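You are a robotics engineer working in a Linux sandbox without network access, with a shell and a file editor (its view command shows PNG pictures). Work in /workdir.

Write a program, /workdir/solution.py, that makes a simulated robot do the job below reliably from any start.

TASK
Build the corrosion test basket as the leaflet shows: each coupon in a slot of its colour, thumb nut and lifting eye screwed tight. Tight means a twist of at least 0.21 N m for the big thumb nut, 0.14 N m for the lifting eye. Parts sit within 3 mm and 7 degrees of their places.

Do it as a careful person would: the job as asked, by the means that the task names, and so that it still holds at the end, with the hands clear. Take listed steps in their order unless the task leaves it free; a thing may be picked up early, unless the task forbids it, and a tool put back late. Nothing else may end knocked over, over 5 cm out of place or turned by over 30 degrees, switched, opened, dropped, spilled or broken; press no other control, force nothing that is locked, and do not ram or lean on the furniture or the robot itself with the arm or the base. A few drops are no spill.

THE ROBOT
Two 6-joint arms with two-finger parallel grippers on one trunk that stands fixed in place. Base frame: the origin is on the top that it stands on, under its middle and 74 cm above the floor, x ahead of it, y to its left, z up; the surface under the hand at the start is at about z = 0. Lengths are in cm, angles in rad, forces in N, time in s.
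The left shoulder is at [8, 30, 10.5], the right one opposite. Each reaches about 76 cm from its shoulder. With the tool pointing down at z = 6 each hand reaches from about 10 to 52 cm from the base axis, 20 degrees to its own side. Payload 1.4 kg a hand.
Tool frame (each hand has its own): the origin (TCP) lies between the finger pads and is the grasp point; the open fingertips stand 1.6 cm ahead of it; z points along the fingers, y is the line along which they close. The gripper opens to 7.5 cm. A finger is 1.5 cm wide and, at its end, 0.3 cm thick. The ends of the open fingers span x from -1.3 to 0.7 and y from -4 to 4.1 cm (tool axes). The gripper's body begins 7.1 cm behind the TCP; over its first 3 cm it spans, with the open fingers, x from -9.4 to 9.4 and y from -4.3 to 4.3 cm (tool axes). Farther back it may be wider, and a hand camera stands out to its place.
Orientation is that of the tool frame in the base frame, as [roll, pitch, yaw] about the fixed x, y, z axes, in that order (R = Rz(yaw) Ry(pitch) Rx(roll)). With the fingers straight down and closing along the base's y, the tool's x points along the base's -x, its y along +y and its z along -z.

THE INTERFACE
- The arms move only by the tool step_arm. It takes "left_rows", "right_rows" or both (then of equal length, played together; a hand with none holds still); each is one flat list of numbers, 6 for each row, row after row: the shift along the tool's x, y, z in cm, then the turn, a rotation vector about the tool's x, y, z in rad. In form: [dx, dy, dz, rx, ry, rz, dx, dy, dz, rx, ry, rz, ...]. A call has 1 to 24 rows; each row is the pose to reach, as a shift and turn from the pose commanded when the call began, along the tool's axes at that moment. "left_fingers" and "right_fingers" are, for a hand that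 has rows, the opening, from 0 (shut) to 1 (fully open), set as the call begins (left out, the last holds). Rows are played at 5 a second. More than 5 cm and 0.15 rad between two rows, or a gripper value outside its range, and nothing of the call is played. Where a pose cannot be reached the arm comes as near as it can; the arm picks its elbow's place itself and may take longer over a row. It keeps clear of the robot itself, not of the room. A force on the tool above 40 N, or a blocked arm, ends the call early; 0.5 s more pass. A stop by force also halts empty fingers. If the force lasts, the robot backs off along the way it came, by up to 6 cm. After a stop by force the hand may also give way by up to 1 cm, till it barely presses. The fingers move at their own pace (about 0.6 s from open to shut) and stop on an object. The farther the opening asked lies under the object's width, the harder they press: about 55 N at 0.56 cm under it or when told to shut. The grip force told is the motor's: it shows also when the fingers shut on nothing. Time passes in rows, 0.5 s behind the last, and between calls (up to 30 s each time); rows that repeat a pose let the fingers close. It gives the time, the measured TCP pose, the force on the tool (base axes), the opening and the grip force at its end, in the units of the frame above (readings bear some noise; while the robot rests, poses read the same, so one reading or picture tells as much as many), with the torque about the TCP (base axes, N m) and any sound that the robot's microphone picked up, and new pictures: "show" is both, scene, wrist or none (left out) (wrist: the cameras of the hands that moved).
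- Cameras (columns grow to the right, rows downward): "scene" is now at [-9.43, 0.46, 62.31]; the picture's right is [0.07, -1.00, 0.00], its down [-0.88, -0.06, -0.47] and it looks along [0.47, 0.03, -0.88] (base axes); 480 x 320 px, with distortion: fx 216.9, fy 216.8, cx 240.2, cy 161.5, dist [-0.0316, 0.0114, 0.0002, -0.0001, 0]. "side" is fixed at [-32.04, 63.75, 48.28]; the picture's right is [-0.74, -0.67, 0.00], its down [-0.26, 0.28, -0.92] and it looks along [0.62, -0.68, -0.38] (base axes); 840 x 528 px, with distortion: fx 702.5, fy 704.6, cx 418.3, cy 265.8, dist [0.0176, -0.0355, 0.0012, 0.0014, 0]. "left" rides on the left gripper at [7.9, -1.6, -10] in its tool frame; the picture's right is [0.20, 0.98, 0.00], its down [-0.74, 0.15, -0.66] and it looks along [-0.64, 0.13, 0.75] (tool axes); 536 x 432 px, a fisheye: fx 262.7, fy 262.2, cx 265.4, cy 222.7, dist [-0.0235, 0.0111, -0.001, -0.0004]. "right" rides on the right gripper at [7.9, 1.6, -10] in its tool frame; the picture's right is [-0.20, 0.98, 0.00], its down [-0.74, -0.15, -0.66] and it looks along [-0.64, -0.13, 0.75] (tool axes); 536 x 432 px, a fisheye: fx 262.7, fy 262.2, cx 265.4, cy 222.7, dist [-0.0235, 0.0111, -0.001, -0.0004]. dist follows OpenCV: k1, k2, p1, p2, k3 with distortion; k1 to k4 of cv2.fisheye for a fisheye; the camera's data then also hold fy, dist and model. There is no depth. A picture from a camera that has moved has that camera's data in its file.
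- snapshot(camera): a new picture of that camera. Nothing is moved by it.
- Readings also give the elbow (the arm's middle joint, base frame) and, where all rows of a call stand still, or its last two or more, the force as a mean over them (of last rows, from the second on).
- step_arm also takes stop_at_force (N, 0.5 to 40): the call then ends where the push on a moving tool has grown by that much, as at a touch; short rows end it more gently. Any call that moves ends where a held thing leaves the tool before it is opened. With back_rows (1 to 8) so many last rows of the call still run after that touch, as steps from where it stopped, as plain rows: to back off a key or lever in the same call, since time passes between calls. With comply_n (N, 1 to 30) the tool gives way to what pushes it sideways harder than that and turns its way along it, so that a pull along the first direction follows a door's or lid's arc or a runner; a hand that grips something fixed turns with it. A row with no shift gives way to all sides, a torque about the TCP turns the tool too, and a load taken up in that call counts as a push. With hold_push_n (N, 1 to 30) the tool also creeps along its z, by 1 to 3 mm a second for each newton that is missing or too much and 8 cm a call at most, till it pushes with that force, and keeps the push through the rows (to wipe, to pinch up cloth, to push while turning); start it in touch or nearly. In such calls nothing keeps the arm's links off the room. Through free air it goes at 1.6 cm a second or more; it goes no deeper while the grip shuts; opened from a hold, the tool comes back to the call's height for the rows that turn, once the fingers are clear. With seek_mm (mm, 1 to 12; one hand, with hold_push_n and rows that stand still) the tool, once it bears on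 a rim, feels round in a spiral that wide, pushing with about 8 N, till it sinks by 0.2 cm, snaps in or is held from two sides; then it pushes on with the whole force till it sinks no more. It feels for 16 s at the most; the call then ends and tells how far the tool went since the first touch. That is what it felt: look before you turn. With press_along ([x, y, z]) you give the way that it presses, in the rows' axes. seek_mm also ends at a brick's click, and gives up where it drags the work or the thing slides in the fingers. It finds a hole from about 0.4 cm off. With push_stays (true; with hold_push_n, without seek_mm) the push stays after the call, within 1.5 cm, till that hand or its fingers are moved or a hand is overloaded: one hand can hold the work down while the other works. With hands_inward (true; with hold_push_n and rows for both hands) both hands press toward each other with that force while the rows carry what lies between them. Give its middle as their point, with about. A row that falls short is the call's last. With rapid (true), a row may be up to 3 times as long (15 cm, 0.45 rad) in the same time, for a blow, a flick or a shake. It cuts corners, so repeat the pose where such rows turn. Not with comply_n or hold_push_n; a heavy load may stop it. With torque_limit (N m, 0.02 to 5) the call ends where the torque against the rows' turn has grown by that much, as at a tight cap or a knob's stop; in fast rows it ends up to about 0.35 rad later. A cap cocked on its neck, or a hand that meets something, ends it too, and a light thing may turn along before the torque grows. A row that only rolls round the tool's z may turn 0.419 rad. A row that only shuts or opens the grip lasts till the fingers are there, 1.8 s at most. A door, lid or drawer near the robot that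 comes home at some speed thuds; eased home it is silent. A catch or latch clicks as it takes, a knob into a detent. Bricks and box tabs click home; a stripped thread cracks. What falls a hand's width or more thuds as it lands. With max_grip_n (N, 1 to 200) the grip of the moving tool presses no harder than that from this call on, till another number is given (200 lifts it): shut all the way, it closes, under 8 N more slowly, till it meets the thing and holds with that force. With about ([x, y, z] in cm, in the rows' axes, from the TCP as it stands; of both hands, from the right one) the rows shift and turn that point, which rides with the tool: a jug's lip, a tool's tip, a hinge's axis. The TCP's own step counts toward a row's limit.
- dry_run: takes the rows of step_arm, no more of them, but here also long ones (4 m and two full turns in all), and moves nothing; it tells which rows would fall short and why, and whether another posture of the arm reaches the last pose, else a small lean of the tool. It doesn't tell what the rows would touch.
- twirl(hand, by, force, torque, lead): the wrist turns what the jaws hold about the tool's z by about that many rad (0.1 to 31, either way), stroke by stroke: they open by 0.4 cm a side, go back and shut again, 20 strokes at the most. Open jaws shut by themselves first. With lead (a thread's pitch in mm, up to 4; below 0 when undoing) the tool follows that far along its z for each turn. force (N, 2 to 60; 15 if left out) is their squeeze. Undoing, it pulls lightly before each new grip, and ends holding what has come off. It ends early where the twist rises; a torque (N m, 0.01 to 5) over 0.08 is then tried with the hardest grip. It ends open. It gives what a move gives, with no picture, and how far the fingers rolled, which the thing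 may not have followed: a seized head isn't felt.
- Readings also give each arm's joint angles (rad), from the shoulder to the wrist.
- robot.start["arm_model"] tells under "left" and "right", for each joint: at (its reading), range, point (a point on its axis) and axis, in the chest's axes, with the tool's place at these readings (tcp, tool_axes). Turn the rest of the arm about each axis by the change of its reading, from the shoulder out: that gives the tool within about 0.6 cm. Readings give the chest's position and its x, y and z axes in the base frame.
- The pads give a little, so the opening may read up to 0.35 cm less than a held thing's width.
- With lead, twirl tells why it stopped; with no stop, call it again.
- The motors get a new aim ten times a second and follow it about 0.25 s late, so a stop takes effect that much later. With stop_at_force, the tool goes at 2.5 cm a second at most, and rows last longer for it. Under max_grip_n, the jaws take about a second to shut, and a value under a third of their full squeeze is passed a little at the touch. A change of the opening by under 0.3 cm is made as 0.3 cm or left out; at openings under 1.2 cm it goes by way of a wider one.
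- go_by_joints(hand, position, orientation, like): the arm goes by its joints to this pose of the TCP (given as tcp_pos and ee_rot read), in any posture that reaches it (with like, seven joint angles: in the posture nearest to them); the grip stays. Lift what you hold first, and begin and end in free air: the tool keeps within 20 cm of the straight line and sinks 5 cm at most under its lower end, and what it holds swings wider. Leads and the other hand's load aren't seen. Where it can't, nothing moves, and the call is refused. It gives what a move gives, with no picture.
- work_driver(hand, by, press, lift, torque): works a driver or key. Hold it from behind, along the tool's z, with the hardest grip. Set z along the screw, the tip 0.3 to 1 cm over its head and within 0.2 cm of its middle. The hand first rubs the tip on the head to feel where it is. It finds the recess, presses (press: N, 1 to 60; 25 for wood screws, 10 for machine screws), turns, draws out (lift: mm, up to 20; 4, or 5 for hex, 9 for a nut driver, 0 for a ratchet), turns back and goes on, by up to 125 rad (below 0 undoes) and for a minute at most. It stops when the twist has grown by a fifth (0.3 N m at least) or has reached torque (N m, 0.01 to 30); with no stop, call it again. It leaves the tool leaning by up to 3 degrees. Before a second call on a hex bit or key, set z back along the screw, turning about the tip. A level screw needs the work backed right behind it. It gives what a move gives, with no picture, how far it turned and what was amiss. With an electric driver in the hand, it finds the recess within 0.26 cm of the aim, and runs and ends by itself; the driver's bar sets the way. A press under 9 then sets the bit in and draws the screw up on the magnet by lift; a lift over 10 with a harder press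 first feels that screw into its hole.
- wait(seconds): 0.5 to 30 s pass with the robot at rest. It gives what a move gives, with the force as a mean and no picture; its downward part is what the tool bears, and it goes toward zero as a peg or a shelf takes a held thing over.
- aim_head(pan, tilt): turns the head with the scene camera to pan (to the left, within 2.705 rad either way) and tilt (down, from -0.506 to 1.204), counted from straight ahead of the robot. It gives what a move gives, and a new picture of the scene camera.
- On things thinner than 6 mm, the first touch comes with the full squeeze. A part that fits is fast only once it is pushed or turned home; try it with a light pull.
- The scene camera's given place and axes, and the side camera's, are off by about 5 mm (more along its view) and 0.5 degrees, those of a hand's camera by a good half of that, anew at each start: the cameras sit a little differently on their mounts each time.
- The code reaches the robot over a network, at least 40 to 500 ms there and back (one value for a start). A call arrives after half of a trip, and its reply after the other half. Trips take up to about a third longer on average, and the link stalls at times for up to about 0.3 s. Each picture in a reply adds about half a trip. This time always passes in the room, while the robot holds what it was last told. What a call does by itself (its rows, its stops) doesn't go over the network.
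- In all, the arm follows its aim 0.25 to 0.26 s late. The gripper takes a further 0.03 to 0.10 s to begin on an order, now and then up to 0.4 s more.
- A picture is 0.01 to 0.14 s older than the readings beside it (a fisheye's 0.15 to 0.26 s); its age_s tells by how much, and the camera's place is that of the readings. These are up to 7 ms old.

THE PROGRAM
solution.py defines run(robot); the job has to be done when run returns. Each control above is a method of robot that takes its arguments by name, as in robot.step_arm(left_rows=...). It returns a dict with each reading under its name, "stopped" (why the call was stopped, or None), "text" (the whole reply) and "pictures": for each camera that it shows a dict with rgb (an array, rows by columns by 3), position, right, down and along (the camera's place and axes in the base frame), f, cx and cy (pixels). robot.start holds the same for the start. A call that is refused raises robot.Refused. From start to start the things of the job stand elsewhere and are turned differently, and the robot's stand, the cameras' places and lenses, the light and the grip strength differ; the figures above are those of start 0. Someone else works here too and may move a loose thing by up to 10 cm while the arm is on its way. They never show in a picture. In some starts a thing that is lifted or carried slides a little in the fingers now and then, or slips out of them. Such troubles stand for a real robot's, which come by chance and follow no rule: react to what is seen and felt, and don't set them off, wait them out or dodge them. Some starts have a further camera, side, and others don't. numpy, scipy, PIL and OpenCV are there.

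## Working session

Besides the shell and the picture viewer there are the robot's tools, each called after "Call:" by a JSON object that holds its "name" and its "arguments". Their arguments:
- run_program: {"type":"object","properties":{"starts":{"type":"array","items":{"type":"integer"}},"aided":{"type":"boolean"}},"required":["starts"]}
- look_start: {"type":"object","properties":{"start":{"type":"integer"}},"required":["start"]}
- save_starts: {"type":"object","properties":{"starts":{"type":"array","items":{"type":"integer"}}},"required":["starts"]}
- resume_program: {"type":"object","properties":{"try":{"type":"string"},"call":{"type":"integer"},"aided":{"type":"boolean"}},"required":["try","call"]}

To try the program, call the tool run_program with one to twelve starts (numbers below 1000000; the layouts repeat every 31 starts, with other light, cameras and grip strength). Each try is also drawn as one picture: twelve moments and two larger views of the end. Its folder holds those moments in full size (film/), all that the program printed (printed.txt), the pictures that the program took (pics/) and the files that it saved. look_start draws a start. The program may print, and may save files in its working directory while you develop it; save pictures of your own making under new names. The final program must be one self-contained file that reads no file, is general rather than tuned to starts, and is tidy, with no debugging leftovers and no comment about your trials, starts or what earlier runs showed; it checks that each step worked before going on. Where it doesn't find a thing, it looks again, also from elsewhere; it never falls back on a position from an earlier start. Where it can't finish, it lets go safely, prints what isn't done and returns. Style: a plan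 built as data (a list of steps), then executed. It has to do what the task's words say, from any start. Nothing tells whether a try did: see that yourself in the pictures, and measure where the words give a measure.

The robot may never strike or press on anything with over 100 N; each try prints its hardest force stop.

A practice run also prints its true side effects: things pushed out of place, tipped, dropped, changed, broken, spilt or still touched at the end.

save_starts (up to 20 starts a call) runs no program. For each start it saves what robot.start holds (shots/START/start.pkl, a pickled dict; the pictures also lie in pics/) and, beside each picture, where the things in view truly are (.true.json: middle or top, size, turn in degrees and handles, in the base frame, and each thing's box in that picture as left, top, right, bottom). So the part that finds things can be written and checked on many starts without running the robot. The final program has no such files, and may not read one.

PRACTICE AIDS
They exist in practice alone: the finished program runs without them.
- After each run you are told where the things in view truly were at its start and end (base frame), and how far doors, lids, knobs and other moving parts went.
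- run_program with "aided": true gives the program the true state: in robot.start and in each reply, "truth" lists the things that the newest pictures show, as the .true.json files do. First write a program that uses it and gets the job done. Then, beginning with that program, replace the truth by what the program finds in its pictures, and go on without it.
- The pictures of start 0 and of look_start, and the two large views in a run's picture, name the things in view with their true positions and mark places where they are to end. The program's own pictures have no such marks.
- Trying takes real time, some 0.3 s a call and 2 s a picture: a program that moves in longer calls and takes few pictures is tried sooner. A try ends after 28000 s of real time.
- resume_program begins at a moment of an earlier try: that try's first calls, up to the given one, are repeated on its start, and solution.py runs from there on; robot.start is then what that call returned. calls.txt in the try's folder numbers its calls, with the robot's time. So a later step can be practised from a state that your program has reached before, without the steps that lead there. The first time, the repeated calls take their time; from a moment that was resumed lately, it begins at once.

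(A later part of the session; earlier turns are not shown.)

Call:
{"name": "run_program", "arguments": {"starts": [191,192,193,194,195,196,197,198,199,200,201,202], "aided": true}}

```text
start 191: the program ran to its end; ended at 1358 s after 661 calls; force stops 0; side effects: none; picture: runs/043_start191/film.png
truly, at the start (base frame, cm): basket foot middle [22.0, 9.7, 7.4], turned 177.0 degrees; slotted carrier middle [23.8, 29.4, 1.8], turned 120.0 degrees; keeper disc middle [43.3, 32.2, 1.2], turned -77.0 degrees; copper coupon middle [27.7, -8.2, 3.9], turned -90.0 degrees; brass coupon middle [44.5, -8.1, 3.9], turned -90.0 degrees; steel coupon middle [36.1, -8.2, 3.9], turned -90.0 degrees; copper coupon middle [40.3, -8.2, 3.9], turned -90.0 degrees; brass coupon middle [31.9, -8.2, 3.9], turned -90.0 degrees; steel coupon middle [48.7, -8.1, 3.9], turned -90.0 degrees; guard rod middle [40.3, -14.4, 4.5], turned -90.0 degrees; guard rod middle [44.5, -14.3, 4.5], turned -90.0 degrees; guard rod middle [48.7, -14.3, 4.5], turned -90.0 degrees; spacer sleeve middle [16.9, -7.2, 2.0], turned -116.0 degrees; thick washer middle [27.7, -14.4, 3.1], turned -90.0 degrees; big thumb nut middle [36.3, 11.4, 0.7], turned 60.0 degrees; lifting eye middle [18.8, -12.8, 0.8], turned -1.0 degrees
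truly, at the end (base frame, cm): basket foot middle [22.5, 9.0, 7.4], turned 159.0 degrees; slotted carrier middle [22.5, 8.9, 3.4], turned 160.0 degrees; keeper disc middle [22.5, 8.9, 10.4], turned 159.0 degrees; copper coupon middle [19.1, 10.1, 5.5], turned -20.0 degrees; brass coupon middle [25.4, 11.1, 5.5], turned -140.0 degrees; steel coupon middle [22.9, 5.3, 5.5], turned -80.0 degrees; copper coupon middle [25.9, 7.7, 5.5], turned 160.0 degrees; brass coupon middle [19.8, 6.4, 5.5], turned -140.0 degrees; steel coupon middle [22.1, 12.4, 5.5], turned -80.0 degrees; guard rod middle [20.9, 4.6, 6.1], turned 70.0 degrees; guard rod middle [27.0, 9.7, 6.1], turned -170.0 degrees; guard rod middle [19.6, 12.5, 6.1], turned 160.0 degrees; spacer sleeve middle [22.5, 8.9, 7.2], turned -154.0 degrees; thick washer middle [22.4, 8.9, 11.8], turned 159.0 degrees; big thumb nut middle [22.5, 9.0, 12.7], turned -110.0 degrees; lifting eye middle [22.5, 9.0, 16.0], turned 162.0 degrees
ALL IN PLACE
t 1357.7 calls 661

start 192: the program ran to its end; ended at 1281 s after 627 calls; force stops 0; side effects: none; picture: runs/043_start192/film.png
truly, at the start (base frame, cm): basket foot middle [11.6, 11.1, 7.4], turned -179.0 degrees; slotted carrier middle [22.5, 27.3, 1.8], turned -85.0 degrees; keeper disc middle [39.5, 24.0, 1.2], turned 73.0 degrees; copper coupon middle [24.3, -6.3, 3.9], turned -93.0 degrees; brass coupon middle [41.1, -7.0, 3.9], turned -93.0 degrees; steel coupon middle [32.7, -6.7, 3.9], turned -93.0 degrees; copper coupon middle [36.9, -6.8, 3.9], turned -93.0 degrees; brass coupon middle [28.5, -6.5, 3.9], turned -93.0 degrees; steel coupon middle [45.3, -7.2, 3.9], turned -93.0 degrees; guard rod middle [36.6, -13.0, 4.5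], turned -93.0 degrees; guard rod middle [40.8, -13.2, 4.5], turned -93.0 degrees; guard rod middle [45.0, -13.4, 4.5], turned -93.0 degrees; spacer sleeve middle [21.5, 0.3, 2.0], turned 26.0 degrees; thick washer middle [24.0, -12.5, 3.1], turned -93.0 degrees; big thumb nut middle [44.6, 12.0, 0.7], turned -178.0 degrees; lifting eye middle [44.7, -24.2, 0.8], turned -5.0 degrees
truly, at the end (base frame, cm): basket foot middle [21.7, 9.3, 7.4], turned 53.0 degrees; slotted carrier middle [21.7, 9.2, 3.4], turned 53.0 degrees; keeper disc middle [21.7, 9.2, 10.4], turned -67.0 degrees; copper coupon middle [23.7, 12.3, 5.5], turned 53.0 degrees; brass coupon middle [23.2, 5.9, 5.5], turned -67.0 degrees; steel coupon middle [18.1, 9.7, 5.5], turned -6.0 degrees; copper coupon middle [19.6, 6.4, 5.5], turned -127.0 degrees; brass coupon middle [20.1, 12.4, 5.5], turned -67.0 degrees; steel coupon middle [25.3, 8.8, 5.5], turned 173.0 degrees; guard rod middle [18.0, 12.0, 6.1], turned -36.0 degrees; guard rod middle [21.2, 4.7, 6.1], turned 83.0 degrees; guard rod middle [26.0, 11.1, 6.1], turned -37.0 degrees; spacer sleeve middle [21.7, 9.2, 7.2], turned -117.0 degrees; thick washer middle [21.7, 9.2, 11.8], turned -37.0 degrees; big thumb nut middle [21.7, 9.3, 12.7], turned -160.0 degrees; lifting eye middle [21.7, 9.3, 16.0], turned -158.0 degrees
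ALL IN PLACE
t 1281.0 calls 627

start 193: the program ran to its end; ended at 1157 s after 576 calls; force stops 0; side effects: none; picture: runs/043_start193/film.png
truly, at the start (base frame, cm): basket foot middle [25.0, 2.0, 7.4], turned 177.0 degrees; slotted carrier middle [18.4, 19.9, 1.8], turned 110.0 degrees; keeper disc middle [39.5, 11.8, 1.2], turned 5.0 degrees; copper coupon middle [24.5, -10.5, 3.9], turned -89.0 degrees; brass coupon middle [41.3, -10.2, 3.9], turned -89.0 degrees; steel coupon middle [32.9, -10.4, 3.9], turned -89.0 degrees; copper coupon middle [37.1, -10.3, 3.9], turned -89.0 degrees; brass coupon middle [28.7, -10.4, 3.9], turned -89.0 degrees; steel coupon middle [45.5, -10.2, 3.9], turned -89.0 degrees; guard rod middle [37.2, -16.5, 4.5], turned -89.0 degrees; guard rod middle [41.4, -16.4, 4.5], turned -89.0 degrees; guard rod middle [45.6, -16.4, 4.5], turned -89.0 degrees; spacer sleeve middle [18.9, -10.4, 2.0], turned 125.0 degrees; thick washer middle [24.6, -16.7, 3.1], turned -89.0 degrees; big thumb nut middle [36.6, 0.9, 0.7], turned 57.0 degrees; lifting eye middle [29.4, 13.2, 0.8], turned -167.0 degrees
truly, at the end (base frame, cm): basket foot middle [18.2, -0.1, 7.4], turned -80.0 degrees; slotted carrier middle [18.2, -0.1, 3.4], turned -79.0 degrees; keeper disc middle [18.1, -0.1, 10.4], turned 41.0 degrees; copper coupon middle [18.9, -3.6, 5.5], turned -79.0 degrees; brass coupon middle [14.6, 0.9, 5.5], turned -19.0 degrees; steel coupon middle [20.8, 2.3, 5.5], turned -139.0 degrees; copper coupon middle [17.4, 3.5, 5.5], turned -79.0 degrees; brass coupon middle [21.6, -1.4, 5.5], turned 161.0 degrees; steel coupon middle [15.5, -2.4, 5.5], turned -139.0 degrees; guard rod middle [22.7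, 0.8, 6.1], turned -169.0 degrees; guard rod middle [15.1, 3.4, 6.1], turned -123.0 degrees; guard rod middle [16.7, -4.4, 6.1], turned -123.0 degrees; spacer sleeve middle [18.2, -0.2, 7.2], turned -1.0 degrees; thick washer middle [18.2, 0.0, 11.8], turned -169.0 degrees; big thumb nut middle [18.2, -0.1, 12.7], turned -35.0 degrees; lifting eye middle [18.2, -0.1, 16.0], turned -20.0 degrees
ALL IN PLACE
t 1156.9 calls 576

start 194: the program ran to its end; ended at 1316 s after 608 calls; force stops 0; side effects: none; picture: runs/043_start194/film.png
truly, at the start (base frame, cm): basket foot middle [25.6, 16.1, 7.4], turned -91.0 degrees; slotted carrier middle [25.1, 32.1, 1.8], turned 70.0 degrees; keeper disc middle [41.4, 5.4, 1.2], turned 77.0 degrees; copper coupon middle [15.8, -7.3, 3.9], turned -114.0 degrees; brass coupon middle [31.1, -14.1, 3.9], turned -114.0 degrees; steel coupon middle [23.5, -10.7, 3.9], turned -114.0 degrees; copper coupon middle [27.3, -12.4, 3.9], turned -114.0 degrees; brass coupon middle [19.6, -9.0, 3.9], turned -114.0 degrees; steel coupon middle [35.0, -15.8, 3.9], turned -114.0 degrees; guard rod middle [24.8, -18.1, 4.5], turned -114.0 degrees; guard rod middle [28.6, -19.8, 4.5], turned -114.0 degrees; guard rod middle [32.5, -21.5, 4.5], turned -114.0 degrees; spacer sleeve middle [27.6, 0.3, 2.0], turned -85.0 degrees; thick washer middle [13.3, -13.0, 3.1], turned -114.0 degrees; big thumb nut middle [39.1, 28.3, 0.7], turned 166.0 degrees; lifting eye middle [16.5, 5.4, 0.8], turned -70.0 degrees
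truly, at the end (base frame, cm): basket foot middle [31.1, 16.8, 7.4], turned -49.0 degrees; slotted carrier middle [31.2, 16.8, 3.4], turned -49.0 degrees; keeper disc middle [31.2, 16.8, 10.4], turned 70.0 degrees; copper coupon middle [33.4, 13.9, 5.5], turned -49.0 degrees; brass coupon middle [27.7, 16.1, 5.5], turned 10.0 degrees; steel coupon middle [32.2, 20.2, 5.5], turned 70.0 degrees; copper coupon middle [28.7, 19.3, 5.5], turned -49.0 degrees; brass coupon middle [34.7, 17.6, 5.5], turned 11.0 degrees; steel coupon middle [30.0, 13.3, 5.5], turned -109.0 degrees; guard rod middle [34.7, 19.7, 6.1], turned -94.0 degrees; guard rod middle [26.9, 18.3, 6.1], turned -64.0 degrees; guard rod middle [32.0, 12.2, 6.1], turned -124.0 degrees; spacer sleeve middle [31.1, 16.7, 7.2], turned -13.0 degrees; thick washer middle [31.2, 16.7, 11.8], turned -139.0 degrees; big thumb nut middle [31.1, 16.8, 12.7], turned 153.0 degrees; lifting eye middle [31.1, 16.8, 16.0], turned 21.0 degrees
ALL IN PLACE
t 1315.3 calls 608

start 195: the program ran to its end; ended at 1145 s after 614 calls; force stops 0; side effects: none; picture: runs/043_start195/film.png
truly, at the start (base frame, cm): basket foot middle [33.9, 2.0, 7.4], turned 85.0 degrees; slotted carrier middle [14.5, 13.7, 1.8], turned -170.0 degrees; keeper disc middle [34.6, 20.6, 1.2], turned -94.0 degrees; copper coupon middle [18.8, -12.5, 3.9], turned -90.0 degrees; brass coupon middle [35.6, -12.6, 3.9], turned -90.0 degrees; steel coupon middle [27.2, -12.6, 3.9], turned -90.0 degrees; copper coupon middle [31.4, -12.6, 3.9], turned -90.0 degrees; brass coupon middle [23.0, -12.5, 3.9], turned -90.0 degrees; steel coupon middle [39.8, -12.7, 3.9], turned -90.0 degrees; guard rod middle [31.3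, -18.8, 4.5], turned -90.0 degrees; guard rod middle [35.5, -18.8, 4.5], turned -90.0 degrees; guard rod middle [39.7, -18.9, 4.5], turned -90.0 degrees; spacer sleeve middle [44.1, -25.9, 2.0], turned -62.0 degrees; thick washer middle [18.7, -18.7, 3.1], turned -90.0 degrees; big thumb nut middle [28.6, -29.1, 0.7], turned 87.0 degrees; lifting eye middle [1.4, -9.4, 0.8], turned -137.0 degrees
truly, at the end (base frame, cm): basket foot middle [21.6, 3.1, 7.4], turned -5.0 degrees; slotted carrier middle [21.7, 3.1, 3.4], turned -5.0 degrees; keeper disc middle [21.6, 3.1, 10.4], turned 114.0 degrees; copper coupon middle [25.2, 2.6, 5.5], turned 175.0 degrees; brass coupon middle [19.7, 0.0, 5.5], turned -125.0 degrees; steel coupon middle [20.2, 6.4, 5.5], turned -66.0 degrees; copper coupon middle [18.0, 3.5, 5.5], turned -5.0 degrees; brass coupon middle [23.7, 6.0, 5.5], turned -125.0 degrees; steel coupon middle [23.3, -0.1, 5.5], turned -65.0 degrees; guard rod middle [22.1, 7.6, 6.1], turned -96.0 degrees; guard rod middle [17.5, 1.2, 6.1], turned -66.0 degrees; guard rod middle [25.4, 0.4, 6.1], turned -96.0 degrees; spacer sleeve middle [21.6, 3.1, 7.2], turned -23.0 degrees; thick washer middle [21.6, 3.1, 11.8], turned -96.0 degrees; big thumb nut middle [21.6, 3.1, 12.7], turned 61.0 degrees; lifting eye middle [21.6, 3.1, 16.0], turned -4.0 degrees
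ALL IN PLACE
t 1144.4 calls 614

start 196: the program ran to its end; ended at 1204 s after 602 calls; force stops 0; side effects: none; picture: runs/043_start196/film.png
truly, at the start (base frame, cm): basket foot middle [28.6, 21.0, 7.4], turned -97.0 degrees; slotted carrier middle [24.8, 38.2, 1.8], turned 125.0 degrees; keeper disc middle [43.7, 25.1, 1.2], turned -6.0 degrees; copper coupon middle [21.0, 3.7, 3.9], turned -108.0 degrees; brass coupon middle [37.0, -1.6, 3.9], turned -108.0 degrees; steel coupon middle [29.0, 1.0, 3.9], turned -108.0 degrees; copper coupon middle [33.0, -0.3, 3.9], turned -108.0 degrees; brass coupon middle [25.0, 2.3, 3.9], turned -108.0 degrees; steel coupon middle [40.9, -3.0, 3.9], turned -108.0 degrees; guard rod middle [31.0, -6.2, 4.5], turned -108.0 degrees; guard rod middle [35.0, -7.5, 4.5], turned -108.0 degrees; guard rod middle [39.0, -8.9, 4.5], turned -108.0 degrees; spacer sleeve middle [15.1, 15.3, 2.0], turned -111.0 degrees; thick washer middle [19.1, -2.2, 3.1], turned -108.0 degrees; big thumb nut middle [15.0, 11.7, 0.7], turned -177.0 degrees; lifting eye middle [50.9, -13.3, 0.8], turned 15.0 degrees
truly, at the end (base frame, cm): basket foot middle [26.9, 13.9, 7.4], turned -83.0 degrees; slotted carrier middle [26.9, 13.9, 3.4], turned -83.0 degrees; keeper disc middle [26.9, 13.8, 10.4], turned -83.0 degrees; copper coupon middle [27.2, 10.3, 5.5], turned -83.0 degrees; brass coupon middle [23.7, 15.4, 5.5], turned -22.0 degrees; steel coupon middle [29.8, 16.1, 5.5], turned 37.0 degrees; copper coupon middle [26.3, 17.4, 5.5], turned -83.0 degrees; brass coupon middle [30.3, 12.5, 5.5], turned -22.0 degrees; steel coupon middle [24.0, 11.8, 5.5], turned 37.0 degrees; guard rod middle [31.5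, 14.5, 6.1], turned 112.0 degrees; guard rod middle [24.1, 17.5, 6.1], turned -173.0 degrees; guard rod middle [25.2, 9.6, 6.1], turned -157.0 degrees; spacer sleeve middle [27.0, 13.9, 7.2], turned 17.0 degrees; thick washer middle [27.0, 13.8, 11.8], turned -172.0 degrees; big thumb nut middle [26.9, 13.9, 12.7], turned -121.0 degrees; lifting eye middle [26.9, 13.9, 16.0], turned -157.0 degrees
ALL IN PLACE
t 1203.1 calls 602

start 197: the program ran to its end; ended at 1116 s after 599 calls; force stops 0; side effects: none; picture: runs/043_start197/film.png
truly, at the start (base frame, cm): basket foot middle [36.6, 0.0, 7.4], turned 110.0 degrees; slotted carrier middle [18.5, 9.8, 1.8], turned 75.0 degrees; keeper disc middle [40.7, 25.2, 1.2], turned -149.0 degrees; copper coupon middle [26.4, -13.8, 3.9], turned -93.0 degrees; brass coupon middle [43.2, -14.6, 3.9], turned -93.0 degrees; steel coupon middle [34.8, -14.2, 3.9], turned -93.0 degrees; copper coupon middle [39.0, -14.4, 3.9], turned -93.0 degrees; brass coupon middle [30.6, -14.0, 3.9], turned -93.0 degrees; steel coupon middle [47.4, -14.8, 3.9], turned -93.0 degrees; guard rod middle [38.7, -20.6, 4.5], turned -93.0 degrees; guard rod middle [42.9, -20.8, 4.5], turned -93.0 degrees; guard rod middle [47.1, -21.0, 4.5], turned -93.0 degrees; spacer sleeve middle [14.2, -10.5, 2.0], turned 99.0 degrees; thick washer middle [26.1, -20.0, 3.1], turned -93.0 degrees; big thumb nut middle [21.1, -7.9, 0.7], turned 2.0 degrees; lifting eye middle [13.5, -21.5, 0.8], turned 97.0 degrees
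truly, at the end (base frame, cm): basket foot middle [26.9, 0.2, 7.4], turned 122.0 degrees; slotted carrier middle [26.9, 0.2, 3.4], turned 122.0 degrees; keeper disc middle [26.9, 0.2, 10.4], turned 2.0 degrees; copper coupon middle [25.0, 3.3, 5.5], turned -57.0 degrees; brass coupon middle [30.6, 0.4, 5.5], turned -178.0 degrees; steel coupon middle [25.1, -2.8, 5.5], turned -118.0 degrees; copper coupon middle [28.7, -2.9, 5.5], turned 122.0 degrees; brass coupon middle [23.4, 0.1, 5.5], turned -178.0 degrees; steel coupon middle [28.6, 3.5, 5.5], turned -118.0 degrees; guard rod middle [23.1, -2.2, 6.1], turned 168.0 degrees; guard rod middle [31.0, -1.9, 6.1], turned -163.0 degrees; guard rod middle [26.8, 4.8, 6.1], turned -42.0 degrees; spacer sleeve middle [27.0, 0.2, 7.2], turned 87.0 degrees; thick washer middle [26.9, 0.2, 11.8], turned 32.0 degrees; big thumb nut middle [26.9, 0.2, 12.7], turned -171.0 degrees; lifting eye middle [26.9, 0.2, 16.0], turned 123.0 degrees
ALL IN PLACE
t 1116.2 calls 599

start 198: the program ran to its end; ended at 1083 s after 583 calls; force stops 0; side effects: none; picture: runs/043_start198/film.png
truly, at the start (base frame, cm): basket foot middle [22.6, -7.3, 7.4], turned -151.0 degrees; slotted carrier middle [13.2, 12.5, 1.8], turned 73.0 degrees; keeper disc middle [37.4, 9.8, 1.2], turned -154.0 degrees; copper coupon middle [24.3, -27.5, 3.9], turned -90.0 degrees; brass coupon middle [41.1, -27.5, 3.9], turned -90.0 degrees; steel coupon middle [32.7, -27.5, 3.9], turned -90.0 degrees; copper coupon middle [36.9, -27.5, 3.9], turned -90.0 degrees; brass coupon middle [28.5, -27.5, 3.9], turned -90.0 degrees; steel coupon middle [45.3, -27.5, 3.9], turned -90.0 degrees; guard rod middle [36.9, -33.7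, 4.5], turned -90.0 degrees; guard rod middle [41.1, -33.7, 4.5], turned -90.0 degrees; guard rod middle [45.3, -33.7, 4.5], turned -90.0 degrees; spacer sleeve middle [32.0, -38.3, 2.0], turned 25.0 degrees; thick washer middle [24.3, -33.7, 3.1], turned -90.0 degrees; big thumb nut middle [34.6, -4.1, 0.7], turned -4.0 degrees; lifting eye middle [9.8, -13.7, 0.8], turned -70.0 degrees
truly, at the end (base frame, cm): basket foot middle [22.4, -7.3, 7.4], turned -155.0 degrees; slotted carrier middle [22.5, -7.3, 3.4], turned -155.0 degrees; keeper disc middle [22.5, -7.3, 10.4], turned 85.0 degrees; copper coupon middle [19.3, -8.9, 5.5], turned -155.0 degrees; brass coupon middle [22.8, -3.7, 5.5], turned -95.0 degrees; steel coupon middle [25.4, -9.3, 5.5], turned 145.0 degrees; copper coupon middle [25.8, -5.9, 5.5], turned -155.0 degrees; brass coupon middle [22.2, -10.9, 5.5], turned -95.0 degrees; steel coupon middle [19.5, -5.2, 5.5], turned 145.0 degrees; guard rod middle [24.4, -11.5, 6.1], turned 115.0 degrees; guard rod middle [25.1, -3.5, 6.1], turned -125.0 degrees; guard rod middle [17.9, -6.9, 6.1], turned 24.0 degrees; spacer sleeve middle [22.5, -7.3, 7.2], turned 35.0 degrees; thick washer middle [22.5, -7.3, 11.8], turned -125.0 degrees; big thumb nut middle [22.4, -7.3, 12.7], turned -54.0 degrees; lifting eye middle [22.4, -7.3, 16.0], turned 116.0 degrees
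ALL IN PLACE
t 1083.2 calls 583

start 199: the program ran to its end; ended at 1357 s after 737 calls; force stops 0; side effects: none; picture: runs/043_start199/film.png
truly, at the start (base frame, cm): basket foot middle [22.7, -3.2, 7.4], turned 96.0 degrees; slotted carrier middle [19.7, 16.9, 1.8], turned 48.0 degrees; keeper disc middle [43.3, 26.8, 1.2], turned 59.0 degrees; copper coupon middle [24.7, -18.3, 3.9], turned -101.0 degrees; brass coupon middle [41.3, -21.4, 3.9], turned -101.0 degrees; steel coupon middle [33.0, -19.9, 3.9], turned -101.0 degrees; copper coupon middle [37.1, -20.6, 3.9], turned -101.0 degrees; brass coupon middle [28.9, -19.1, 3.9], turned -101.0 degrees; steel coupon middle [45.4, -22.2, 3.9], turned -101.0 degrees; guard rod middle [36.0, -26.7, 4.5], turned -101.0 degrees; guard rod middle [40.1, -27.5, 4.5], turned -101.0 degrees; guard rod middle [44.3, -28.3, 4.5], turned -101.0 degrees; spacer sleeve middle [37.7, -13.1, 2.0], turned 169.0 degrees; thick washer middle [23.6, -24.4, 3.1], turned -101.0 degrees; big thumb nut middle [15.2, -18.0, 0.7], turned -34.0 degrees; lifting eye middle [38.0, 4.2, 0.8], turned -133.0 degrees
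truly, at the end (base frame, cm): basket foot middle [22.7, -3.2, 7.4], turned 96.0 degrees; slotted carrier middle [22.8, -3.2, 3.4], turned 97.0 degrees; keeper disc middle [43.3, 26.8, 1.2], turned 59.0 degrees; copper coupon middle [22.3, 0.4, 5.5], turned -83.0 degrees; brass coupon middle [26.2, -4.6, 5.5], turned -23.0 degrees; steel coupon middle [20.0, -5.3, 5.5], turned -143.0 degrees; copper coupon middle [23.3, -6.7, 5.5], turned -84.0 degrees; brass coupon middle [19.4, -1.9, 5.5], turned -23.0 degrees; steel coupon middle [25.7, -1.0, 5.5], turned -143.0 degrees; guard rod middle [18.3, -3.7, 6.1], turned 127.0 degrees; guard rod middle [25.6, -6.9, 6.1], turned -53.0 degrees; guard rod middle [37.6, -9.4, 4.1], turned -22.0 degrees; spacer sleeve middle [22.7, -3.2, 7.2], turned -79.0 degrees; thick washer middle [23.6, -24.4, 3.1], turned -101.0 degrees; big thumb nut middle [15.2, -18.0, 0.7], turned -34.0 degrees; lifting eye middle [38.0, 4.2, 0.8], turned -133.0 degrees
FAIL fit guard rod 3 Trouble('cannot get hold of the guard rod 3')
t 1357.0 calls 737

start 200: the program ran to its end; ended at 1271 s after 586 calls; force stops 0; side effects: none; picture: runs/043_start200/film.png
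truly, at the start (base frame, cm): basket foot middle [31.0, 3.2, 7.4], turned 107.0 degrees; slotted carrier middle [12.2, 13.8, 1.8], turned 121.0 degrees; keeper disc middle [36.4, 20.0, 1.2], turned -93.0 degrees; copper coupon middle [24.7, -10.5, 3.9], turned -89.0 degrees; brass coupon middle [41.5, -10.3, 3.9], turned -89.0 degrees; steel coupon middle [33.1, -10.4, 3.9], turned -89.0 degrees; copper coupon middle [37.3, -10.4, 3.9], turned -89.0 degrees; brass coupon middle [28.9, -10.5, 3.9], turned -89.0 degrees; steel coupon middle [45.7, -10.3, 3.9], turned -89.0 degrees; guard rod middle [37.4, -16.6, 4.5], turned -89.0 degrees; guard rod middle [41.6, -16.5, 4.5], turned -89.0 degrees; guard rod middle [45.8, -16.5, 4.5], turned -89.0 degrees; spacer sleeve middle [20.0, -0.7, 2.0], turned 115.0 degrees; thick washer middle [24.8, -16.7, 3.1], turned -89.0 degrees; big thumb nut middle [8.8, -2.4, 0.7], turned 0.0 degrees; lifting eye middle [46.5, -25.9, 0.8], turned -171.0 degrees
truly, at the end (base frame, cm): basket foot middle [25.4, 6.2, 7.4], turned -2.0 degrees; slotted carrier middle [25.5, 6.3, 3.4], turned -3.0 degrees; keeper disc middle [25.4, 6.3, 10.4], turned -122.0 degrees; copper coupon middle [29.1, 6.1, 5.5], turned -2.0 degrees; brass coupon middle [23.6, 3.3, 5.5], turned -123.0 degrees; steel coupon middle [23.8, 9.5, 5.5], turned -62.0 degrees; copper coupon middle [21.9, 6.4, 5.5], turned -3.0 degrees; brass coupon middle [27.4, 9.3, 5.5], turned -123.0 degrees; steel coupon middle [27.0, 3.0, 5.5], turned -63.0 degrees; guard rod middle [25.7, 10.9, 6.1], turned -93.0 degrees; guard rod middle [21.4, 4.1, 6.1], turned -48.0 degrees; guard rod middle [29.3, 3.8, 6.1], turned -63.0 degrees; spacer sleeve middle [25.5, 6.2, 7.2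], turned 82.0 degrees; thick washer middle [25.4, 6.3, 11.8], turned -93.0 degrees; big thumb nut middle [25.4, 6.2, 12.7], turned 119.0 degrees; lifting eye middle [25.4, 6.2, 16.0], turned -167.0 degrees
ALL IN PLACE
t 1270.8 calls 586

start 201: the program ran to its end; ended at 1317 s after 645 calls; force stops 0; side effects: none; picture: runs/043_start201/film.png
truly, at the start (base frame, cm): basket foot middle [20.0, 8.5, 7.4], turned 93.0 degrees; slotted carrier middle [21.9, 30.3, 1.8], turned -107.0 degrees; keeper disc middle [37.7, 18.9, 1.2], turned -87.0 degrees; copper coupon middle [23.8, -5.8, 3.9], turned -80.0 degrees; brass coupon middle [40.4, -3.0, 3.9], turned -80.0 degrees; steel coupon middle [32.1, -4.4, 3.9], turned -80.0 degrees; copper coupon middle [36.2, -3.7, 3.9], turned -80.0 degrees; brass coupon middle [27.9, -5.1, 3.9], turned -80.0 degrees; steel coupon middle [44.5, -2.3, 3.9], turned -80.0 degrees; guard rod middle [37.3, -9.8, 4.5], turned -80.0 degrees; guard rod middle [41.4, -9.1, 4.5], turned -80.0 degrees; guard rod middle [45.5, -8.4, 4.5], turned -80.0 degrees; spacer sleeve middle [17.9, -11.8, 2.0], turned -92.0 degrees; thick washer middle [24.8, -11.9, 3.1], turned -80.0 degrees; big thumb nut middle [8.3, -2.5, 0.7], turned -176.0 degrees; lifting eye middle [12.4, 18.5, 0.8], turned -100.0 degrees
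truly, at the end (base frame, cm): basket foot middle [19.0, 4.9, 7.4], turned -1.0 degrees; slotted carrier middle [19.1, 4.9, 3.4], turned -2.0 degrees; keeper disc middle [19.1, 4.9, 10.4], turned 118.0 degrees; copper coupon middle [22.7, 4.8, 5.5], turned 178.0 degrees; brass coupon middle [17.2, 1.8, 5.5], turned -122.0 degrees; steel coupon middle [17.4, 8.0, 5.5], turned -62.0 degrees; copper coupon middle [15.4, 5.0, 5.5], turned -2.0 degrees; brass coupon middle [21.0, 8.0, 5.5], turned -122.0 degrees; steel coupon middle [20.9, 1.8, 5.5], turned -62.0 degrees; guard rod middle [19.2, 9.5, 6.1], turned -92.0 degrees; guard rod middle [15.0, 2.7, 6.1], turned -62.0 degrees; guard rod middle [23.0, 2.5, 6.1], turned 88.0 degrees; spacer sleeve middle [19.0, 4.9, 7.2], turned 145.0 degrees; thick washer middle [19.1, 4.8, 11.8], turned -92.0 degrees; big thumb nut middle [19.0, 4.9, 12.7], turned 142.0 degrees; lifting eye middle [19.0, 4.9, 16.0], turned 129.0 degrees
ALL IN PLACE
t 1316.3 calls 645

start 202: the program ran to its end; ended at 1096 s after 579 calls; force stops 0; side effects: none; picture: runs/043_start202/film.png
truly, at the start (base frame, cm): basket foot middle [19.4, -10.4, 7.4], turned -172.0 degrees; slotted carrier middle [12.9, 10.4, 1.8], turned -171.0 degrees; keeper disc middle [36.1, 3.7, 1.2], turned -106.0 degrees; copper coupon middle [25.4, -29.7, 3.9], turned -84.0 degrees; brass coupon middle [42.1, -27.9, 3.9], turned -84.0 degrees; steel coupon middle [33.7, -28.8, 3.9], turned -84.0 degrees; copper coupon middle [37.9, -28.4, 3.9], turned -84.0 degrees; brass coupon middle [29.5, -29.3, 3.9], turned -84.0 degrees; steel coupon middle [46.2, -27.5, 3.9], turned -84.0 degrees; guard rod middle [38.6, -34.5, 4.5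], turned -84.0 degrees; guard rod middle [42.7, -34.1, 4.5], turned -84.0 degrees; guard rod middle [46.9, -33.6, 4.5], turned -84.0 degrees; spacer sleeve middle [53.7, -33.0, 2.0], turned 73.0 degrees; thick washer middle [26.0, -35.9, 3.1], turned -84.0 degrees; big thumb nut middle [16.0, -30.1, 0.7], turned -97.0 degrees; lifting eye middle [37.0, -13.8, 0.8], turned -56.0 degrees
truly, at the end (base frame, cm): basket foot middle [17.9, -5.0, 7.4], turned -133.0 degrees; slotted carrier middle [17.9, -5.0, 3.4], turned -133.0 degrees; keeper disc middle [17.8, -5.0, 10.4], turned -133.0 degrees; copper coupon middle [15.5, -7.6, 5.5], turned 47.0 degrees; brass coupon middle [16.8, -1.6, 5.5], turned -73.0 degrees; steel coupon middle [21.3, -6.0, 5.5], turned 167.0 degrees; copper coupon middle [20.5, -2.5, 5.5], turned -133.0 degrees; brass coupon middle [18.8, -8.5, 5.5], turned 107.0 degrees; steel coupon middle [14.4, -4.1, 5.5], turned -13.0 degrees; guard rod middle [21.3, -8.2, 6.1], turned 137.0 degrees; guard rod middle [18.9, -0.6, 6.1], turned -88.0 degrees; guard rod middle [13.5, -6.4, 6.1], turned 48.0 degrees; spacer sleeve middle [17.9, -5.0, 7.2], turned 120.0 degrees; thick washer middle [17.8, -5.0, 11.8], turned 137.0 degrees; big thumb nut middle [17.9, -5.0, 12.7], turned -148.0 degrees; lifting eye middle [17.9, -5.0, 16.0], turned -24.0 degrees
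ALL IN PLACE
t 1095.5 calls 579
```

```bash
cd /workdir; grep -a TROUBLE runs/043_start*/log.txt | cut -c1-170 | grep -v start199; n=$(grep -an "STATE.*guard rod 3" runs/043_start199/log.txt | head -1 | cut -d: -f1); tail -n +$n runs/043_start199/log.txt | grep -av "^\[[ 0-9.]*\]   fit\|=route" | head -90 | cut -c1-210
```

```text
[ 246  474.2] STATE 246 13 fit guard rod 3
[ 246  474.2] fit <fit guard rod 3>
[ 246  474.2] .fetch <fit guard rod 3>
[ 246  474.2] ..review
[ 247  474.2] ..pick guard rod 3 grip(2.5 right w1.0 lean 10/10 to carrier)
[ 249  477.9] ...=see True right rack est [ 34.88 -22.38   0.01] yaw -9.0 tilt 0.3
[ 252  484.3] ...=settle None miss [-0.03  0.04 -0.25] rot [-0.05  0.31 -0.  ] droop [ 1 -4  4 -1 -1  0]
[ 253  486.5] ...=fingers None tcp [ 44.62 -27.1    7.38] lean 10 gap 0.89 F [1.5 0.2 0.5] lag [ 1 -5  0  2  0  1]
[ 254  488.4] ..=pick None tcp [ 44.5  -27.09   9.9 ] lean 9 gap 0.89 F [-0.7  0.4 -0.7] lag [  2 -10 -11   7  -3   0]
[ 254  488.4] .insert guard rod 3 1.40 0.00
[ 254  488.4] ..take_aim guard rod 3 1.40 0
[ 255  491.8]   ! step_arm stopped in row 14 (right hand): the held thing left the tool; the commanded pose is now the measured one | stopped in row 14 (right hand): the held thing left the tool; the commanded 
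[ 255  491.8] TROUBLE the right arm was stopped: stopped in row 14 (right hand): the held thing left the tool; the commanded pose is now the measured one
[ 255  491.8] recover <fit guard rod 3>
[ 256  493.2] .=fingers None tcp [35.17 -5.46 12.02] lean 8 gap 2.2 F [-0.2  0.8 -0.5] lag [-1 -1  0  0  1  1]
[ 257  495.1] .hunt guard rod 3
[ 261  503.7] ..inspect guard rod 3 [48.35 25.47]
[ 266  514.9] ...=find [[51.7  21.85  0.8 ],0.47] 
[ 266  514.9] ...=see False left guard rod 3 est [51.7  21.85  0.8 ] yaw 23.3 tilt 0.0 TRUE [37.6, -9.4, 4.1] z0 0.0 yaw -22.0 tilt 0
[ 266  514.9] ...look_at guard rod 3 [left,right]
[ 268  520.0] ....=see True left guard rod 3 est [51.91 23.1   0.75] yaw 23.3 tilt 0.0 TRUE [37.6, -9.4, 4.1] z0 0.0 yaw -22.0 tilt 0
[ 268  520.0] ..=inspect [left,] guard rod 3 est [51.91 23.1   0.75] yaw 23.3 tilt 0.0 TRUE [37.6, -9.4, 4.1] z0 0.0 yaw -22.0 tilt 0
[ 268  520.0] fit <fit guard rod 3>
[ 268  520.0] .fetch <fit guard rod 3>
[ 268  520.0] ..review
[ 269  520.0] ...locate guard rod 3
[ 269  520.0] ....look_at guard rod 3 [left,right]
[ 271  522.2] .....=see True left guard rod 3 est [51.76 23.03  0.74] yaw 23.3 tilt 0.0 TRUE [37.6, -9.4, 4.1] z0 0.0 yaw -22.0 tilt 0
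[ 271  522.2] ..pick guard rod 3 grip(2.4 left w1.0 lean -20/20 to carrier)
[ 273  527.3] ...=see False left guard rod 3 est [51.76 23.03  0.74] yaw 23.3 tilt 0.0 TRUE [37.6, -9.4, 4.1] z0 0.0 yaw -22.0 tilt 0
[ 273  527.3] ...seek left guard rod 3
[ 273  527.3] ....locate guard rod 3
[ 273  527.3] .....look_at guard rod 3 [left,right]
[ 275  532.6] ......=see True left guard rod 3 est [51.86 23.15  0.78] yaw 23.3 tilt 0.0 TRUE [37.6, -9.4, 4.1] z0 0.0 yaw -22.0 tilt 0
[ 275  532.6] ..=pick None tcp [48.88 23.35 12.06] lean 20 gap 7.5 F [ 0.   0.2 -0.5] lag [  1   1 -11   1  -2   0]
[ 275  532.6] ..review
[ 276  532.6] ...locate guard rod 3
[ 276  532.6] ....look_at guard rod 3 [left,right]
[ 278  534.6] .....=see True left guard rod 3 est [51.86 23.12  0.78] yaw 23.3 tilt 0.0 TRUE [37.6, -9.4, 4.1] z0 0.0 yaw -22.0 tilt 0
[ 278  534.6] ..pick guard rod 3 grip(2.4 left w1.0 lean -20/20 to carrier)
[ 280  539.7] ...=see False left guard rod 3 est [51.86 23.12  0.78] yaw 23.3 tilt 0.0 TRUE [37.6, -9.4, 4.1] z0 0.0 yaw -22.0 tilt 0
[ 280  539.7] ...seek left guard rod 3
[ 280  539.7] ....locate guard rod 3
[ 280  539.7] .....look_at guard rod 3 [left,right]
[ 282  545.2] ......=see True left guard rod 3 est [51.87 23.18  0.77] yaw 23.3 tilt 0.0 TRUE [37.6, -9.4, 4.1] z0 0.0 yaw -22.0 tilt 0
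[ 282  545.2] ..=pick None tcp [48.92 23.48 12.02] lean 20 gap 7.5 F [-1.1  1.7  0.3] lag [ -1   3 -18   5   2   2]
[ 282  545.2] ..review
[ 283  545.2] ...locate guard rod 3
[ 283  545.2] ....look_at guard rod 3 [left,right]
[ 285  547.2] .....=see True left guard rod 3 est [51.84 23.17  0.78] yaw 23.3 tilt 0.0 TRUE [37.6, -9.4, 4.1] z0 0.0 yaw -22.0 tilt 0
[ 285  547.2] ..pick guard rod 3 grip(2.4 left w1.0 lean -20/20 to carrier)
[ 287  552.4] ...=see False left guard rod 3 est [51.84 23.17  0.78] yaw 23.3 tilt 0.0 TRUE [37.6, -9.4, 4.1] z0 0.0 yaw -22.0 tilt 0
[ 287  552.4] ...seek left guard rod 3
[ 287  552.4] ....locate guard rod 3
[ 287  552.4] .....look_at guard rod 3 [left,right]
[ 289  557.7] ......=see True left guard rod 3 est [51.75 23.13  0.76] yaw 23.3 tilt 0.0 TRUE [37.6, -9.4, 4.1] z0 0.0 yaw -22.0 tilt 0
[ 289  557.7] ..=pick None tcp [48.98 23.52 12.1 ] lean 20 gap 7.5 F [-1.3 -0.1 -2.3] lag [  0   2 -14   4   0   3]
[ 289  557.7] ..review
[ 290  557.7] ...locate guard rod 3
[ 290  557.7] ....look_at guard rod 3 [left,right]
[ 292  559.6] .....=see True left guard rod 3 est [51.81 23.06  0.79] yaw 23.3 tilt 0.0 TRUE [37.6, -9.4, 4.1] z0 0.0 yaw -22.0 tilt 0
[ 292  559.6] ..pick guard rod 3 grip(2.4 left w1.0 lean -20/20 to carrier)
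[ 294  564.7] ...=see False left guard rod 3 est [51.81 23.06  0.79] yaw 23.3 tilt 0.0 TRUE [37.6, -9.4, 4.1] z0 0.0 yaw -22.0 tilt 0
[ 294  564.7] ...seek left guard rod 3
[ 294  564.7] ....locate guard rod 3
[ 294  564.7] .....look_at guard rod 3 [left,right]
[ 296  570.0] ......=see True left guard rod 3 est [52.14 23.13  0.73] yaw 23.3 tilt 0.0 TRUE [37.6, -9.4, 4.1] z0 0.0 yaw -22.0 tilt 0
[ 296  570.0] ..=pick None tcp [48.98 23.39 12.24] lean 20 gap 7.5 F [-1.8 -0.1 -0.1] lag [ 0 -2 -1 -6  0 -1]
[ 296  570.0] ..review
[ 297  570.0] ...locate guard rod 3
[ 297  570.0] ....look_at guard rod 3 [left,right]
[ 299  572.0] .....=see True left guard rod 3 est [51.79 23.12  0.74] yaw 23.3 tilt 0.0 TRUE [37.6, -9.4, 4.1] z0 0.0 yaw -22.0 tilt 0
[ 299  572.0] ..pick guard rod 3 grip(2.4 left w1.0 lean -20/20 to carrier)
[ 301  577.1] ...=see False left guard rod 3 est [51.79 23.12  0.74] yaw 23.3 tilt 0.0 TRUE [37.6, -9.4, 4.1] z0 0.0 yaw -22.0 tilt 0
[ 301  577.1] ...seek left guard rod 3
[ 301  577.1] ....locate guard rod 3
[ 301  577.1] .....look_at guard rod 3 [left,right]
[ 303  582.5] ......=see True left guard rod 3 est [51.77 23.07  0.76] yaw 23.3 tilt 0.0 TRUE [37.6, -9.4, 4.1] z0 0.0 yaw -22.0 tilt 0
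[ 303  582.5] ..=pick None tcp [48.94 23.4  11.99] lean 20 gap 7.5 F [-0.7 -0.3 -0.5] lag [ 2 -4 -8 -1 -1  0]
[ 303  582.5] ..review
[ 304  582.5] ...locate guard rod 3
[ 304  582.5] ....look_at guard rod 3 [left,right]
[ 306  584.5] .....=see True left guard rod 3 est [51.73 23.11  0.75] yaw 23.3 tilt 0.0 TRUE [37.6, -9.4, 4.1] z0 0.0 yaw -22.0 tilt 0
[ 306  584.5] ..pick guard rod 3 grip(2.4 left w1.0 lean -20/20 to carrier)
[ 308  589.7] ...=see False left guard rod 3 est [51.73 23.11  0.75] yaw 23.3 tilt 0.0 TRUE [37.6, -9.4, 4.1] z0 0.0 yaw -22.0 tilt 0
[ 308  589.7] ...seek left guard rod 3
[ 308  589.7] ....locate guard rod 3
[ 308  589.7] .....look_at guard rod 3 [left,right]
[ 310  595.0] ......=see True left guard rod 3 est [51.86 23.21  0.73] yaw 23.3 tilt 0.0 TRUE [37.6, -9.4, 4.1] z0 0.0 yaw -22.0 tilt 0
[ 310  595.0] ..=pick None tcp [48.87 23.49 12.01] lean 19 gap 7.5 F [ 1.3  0.2 -0.3] lag [-1 -4 -7 -2  2  1]
```

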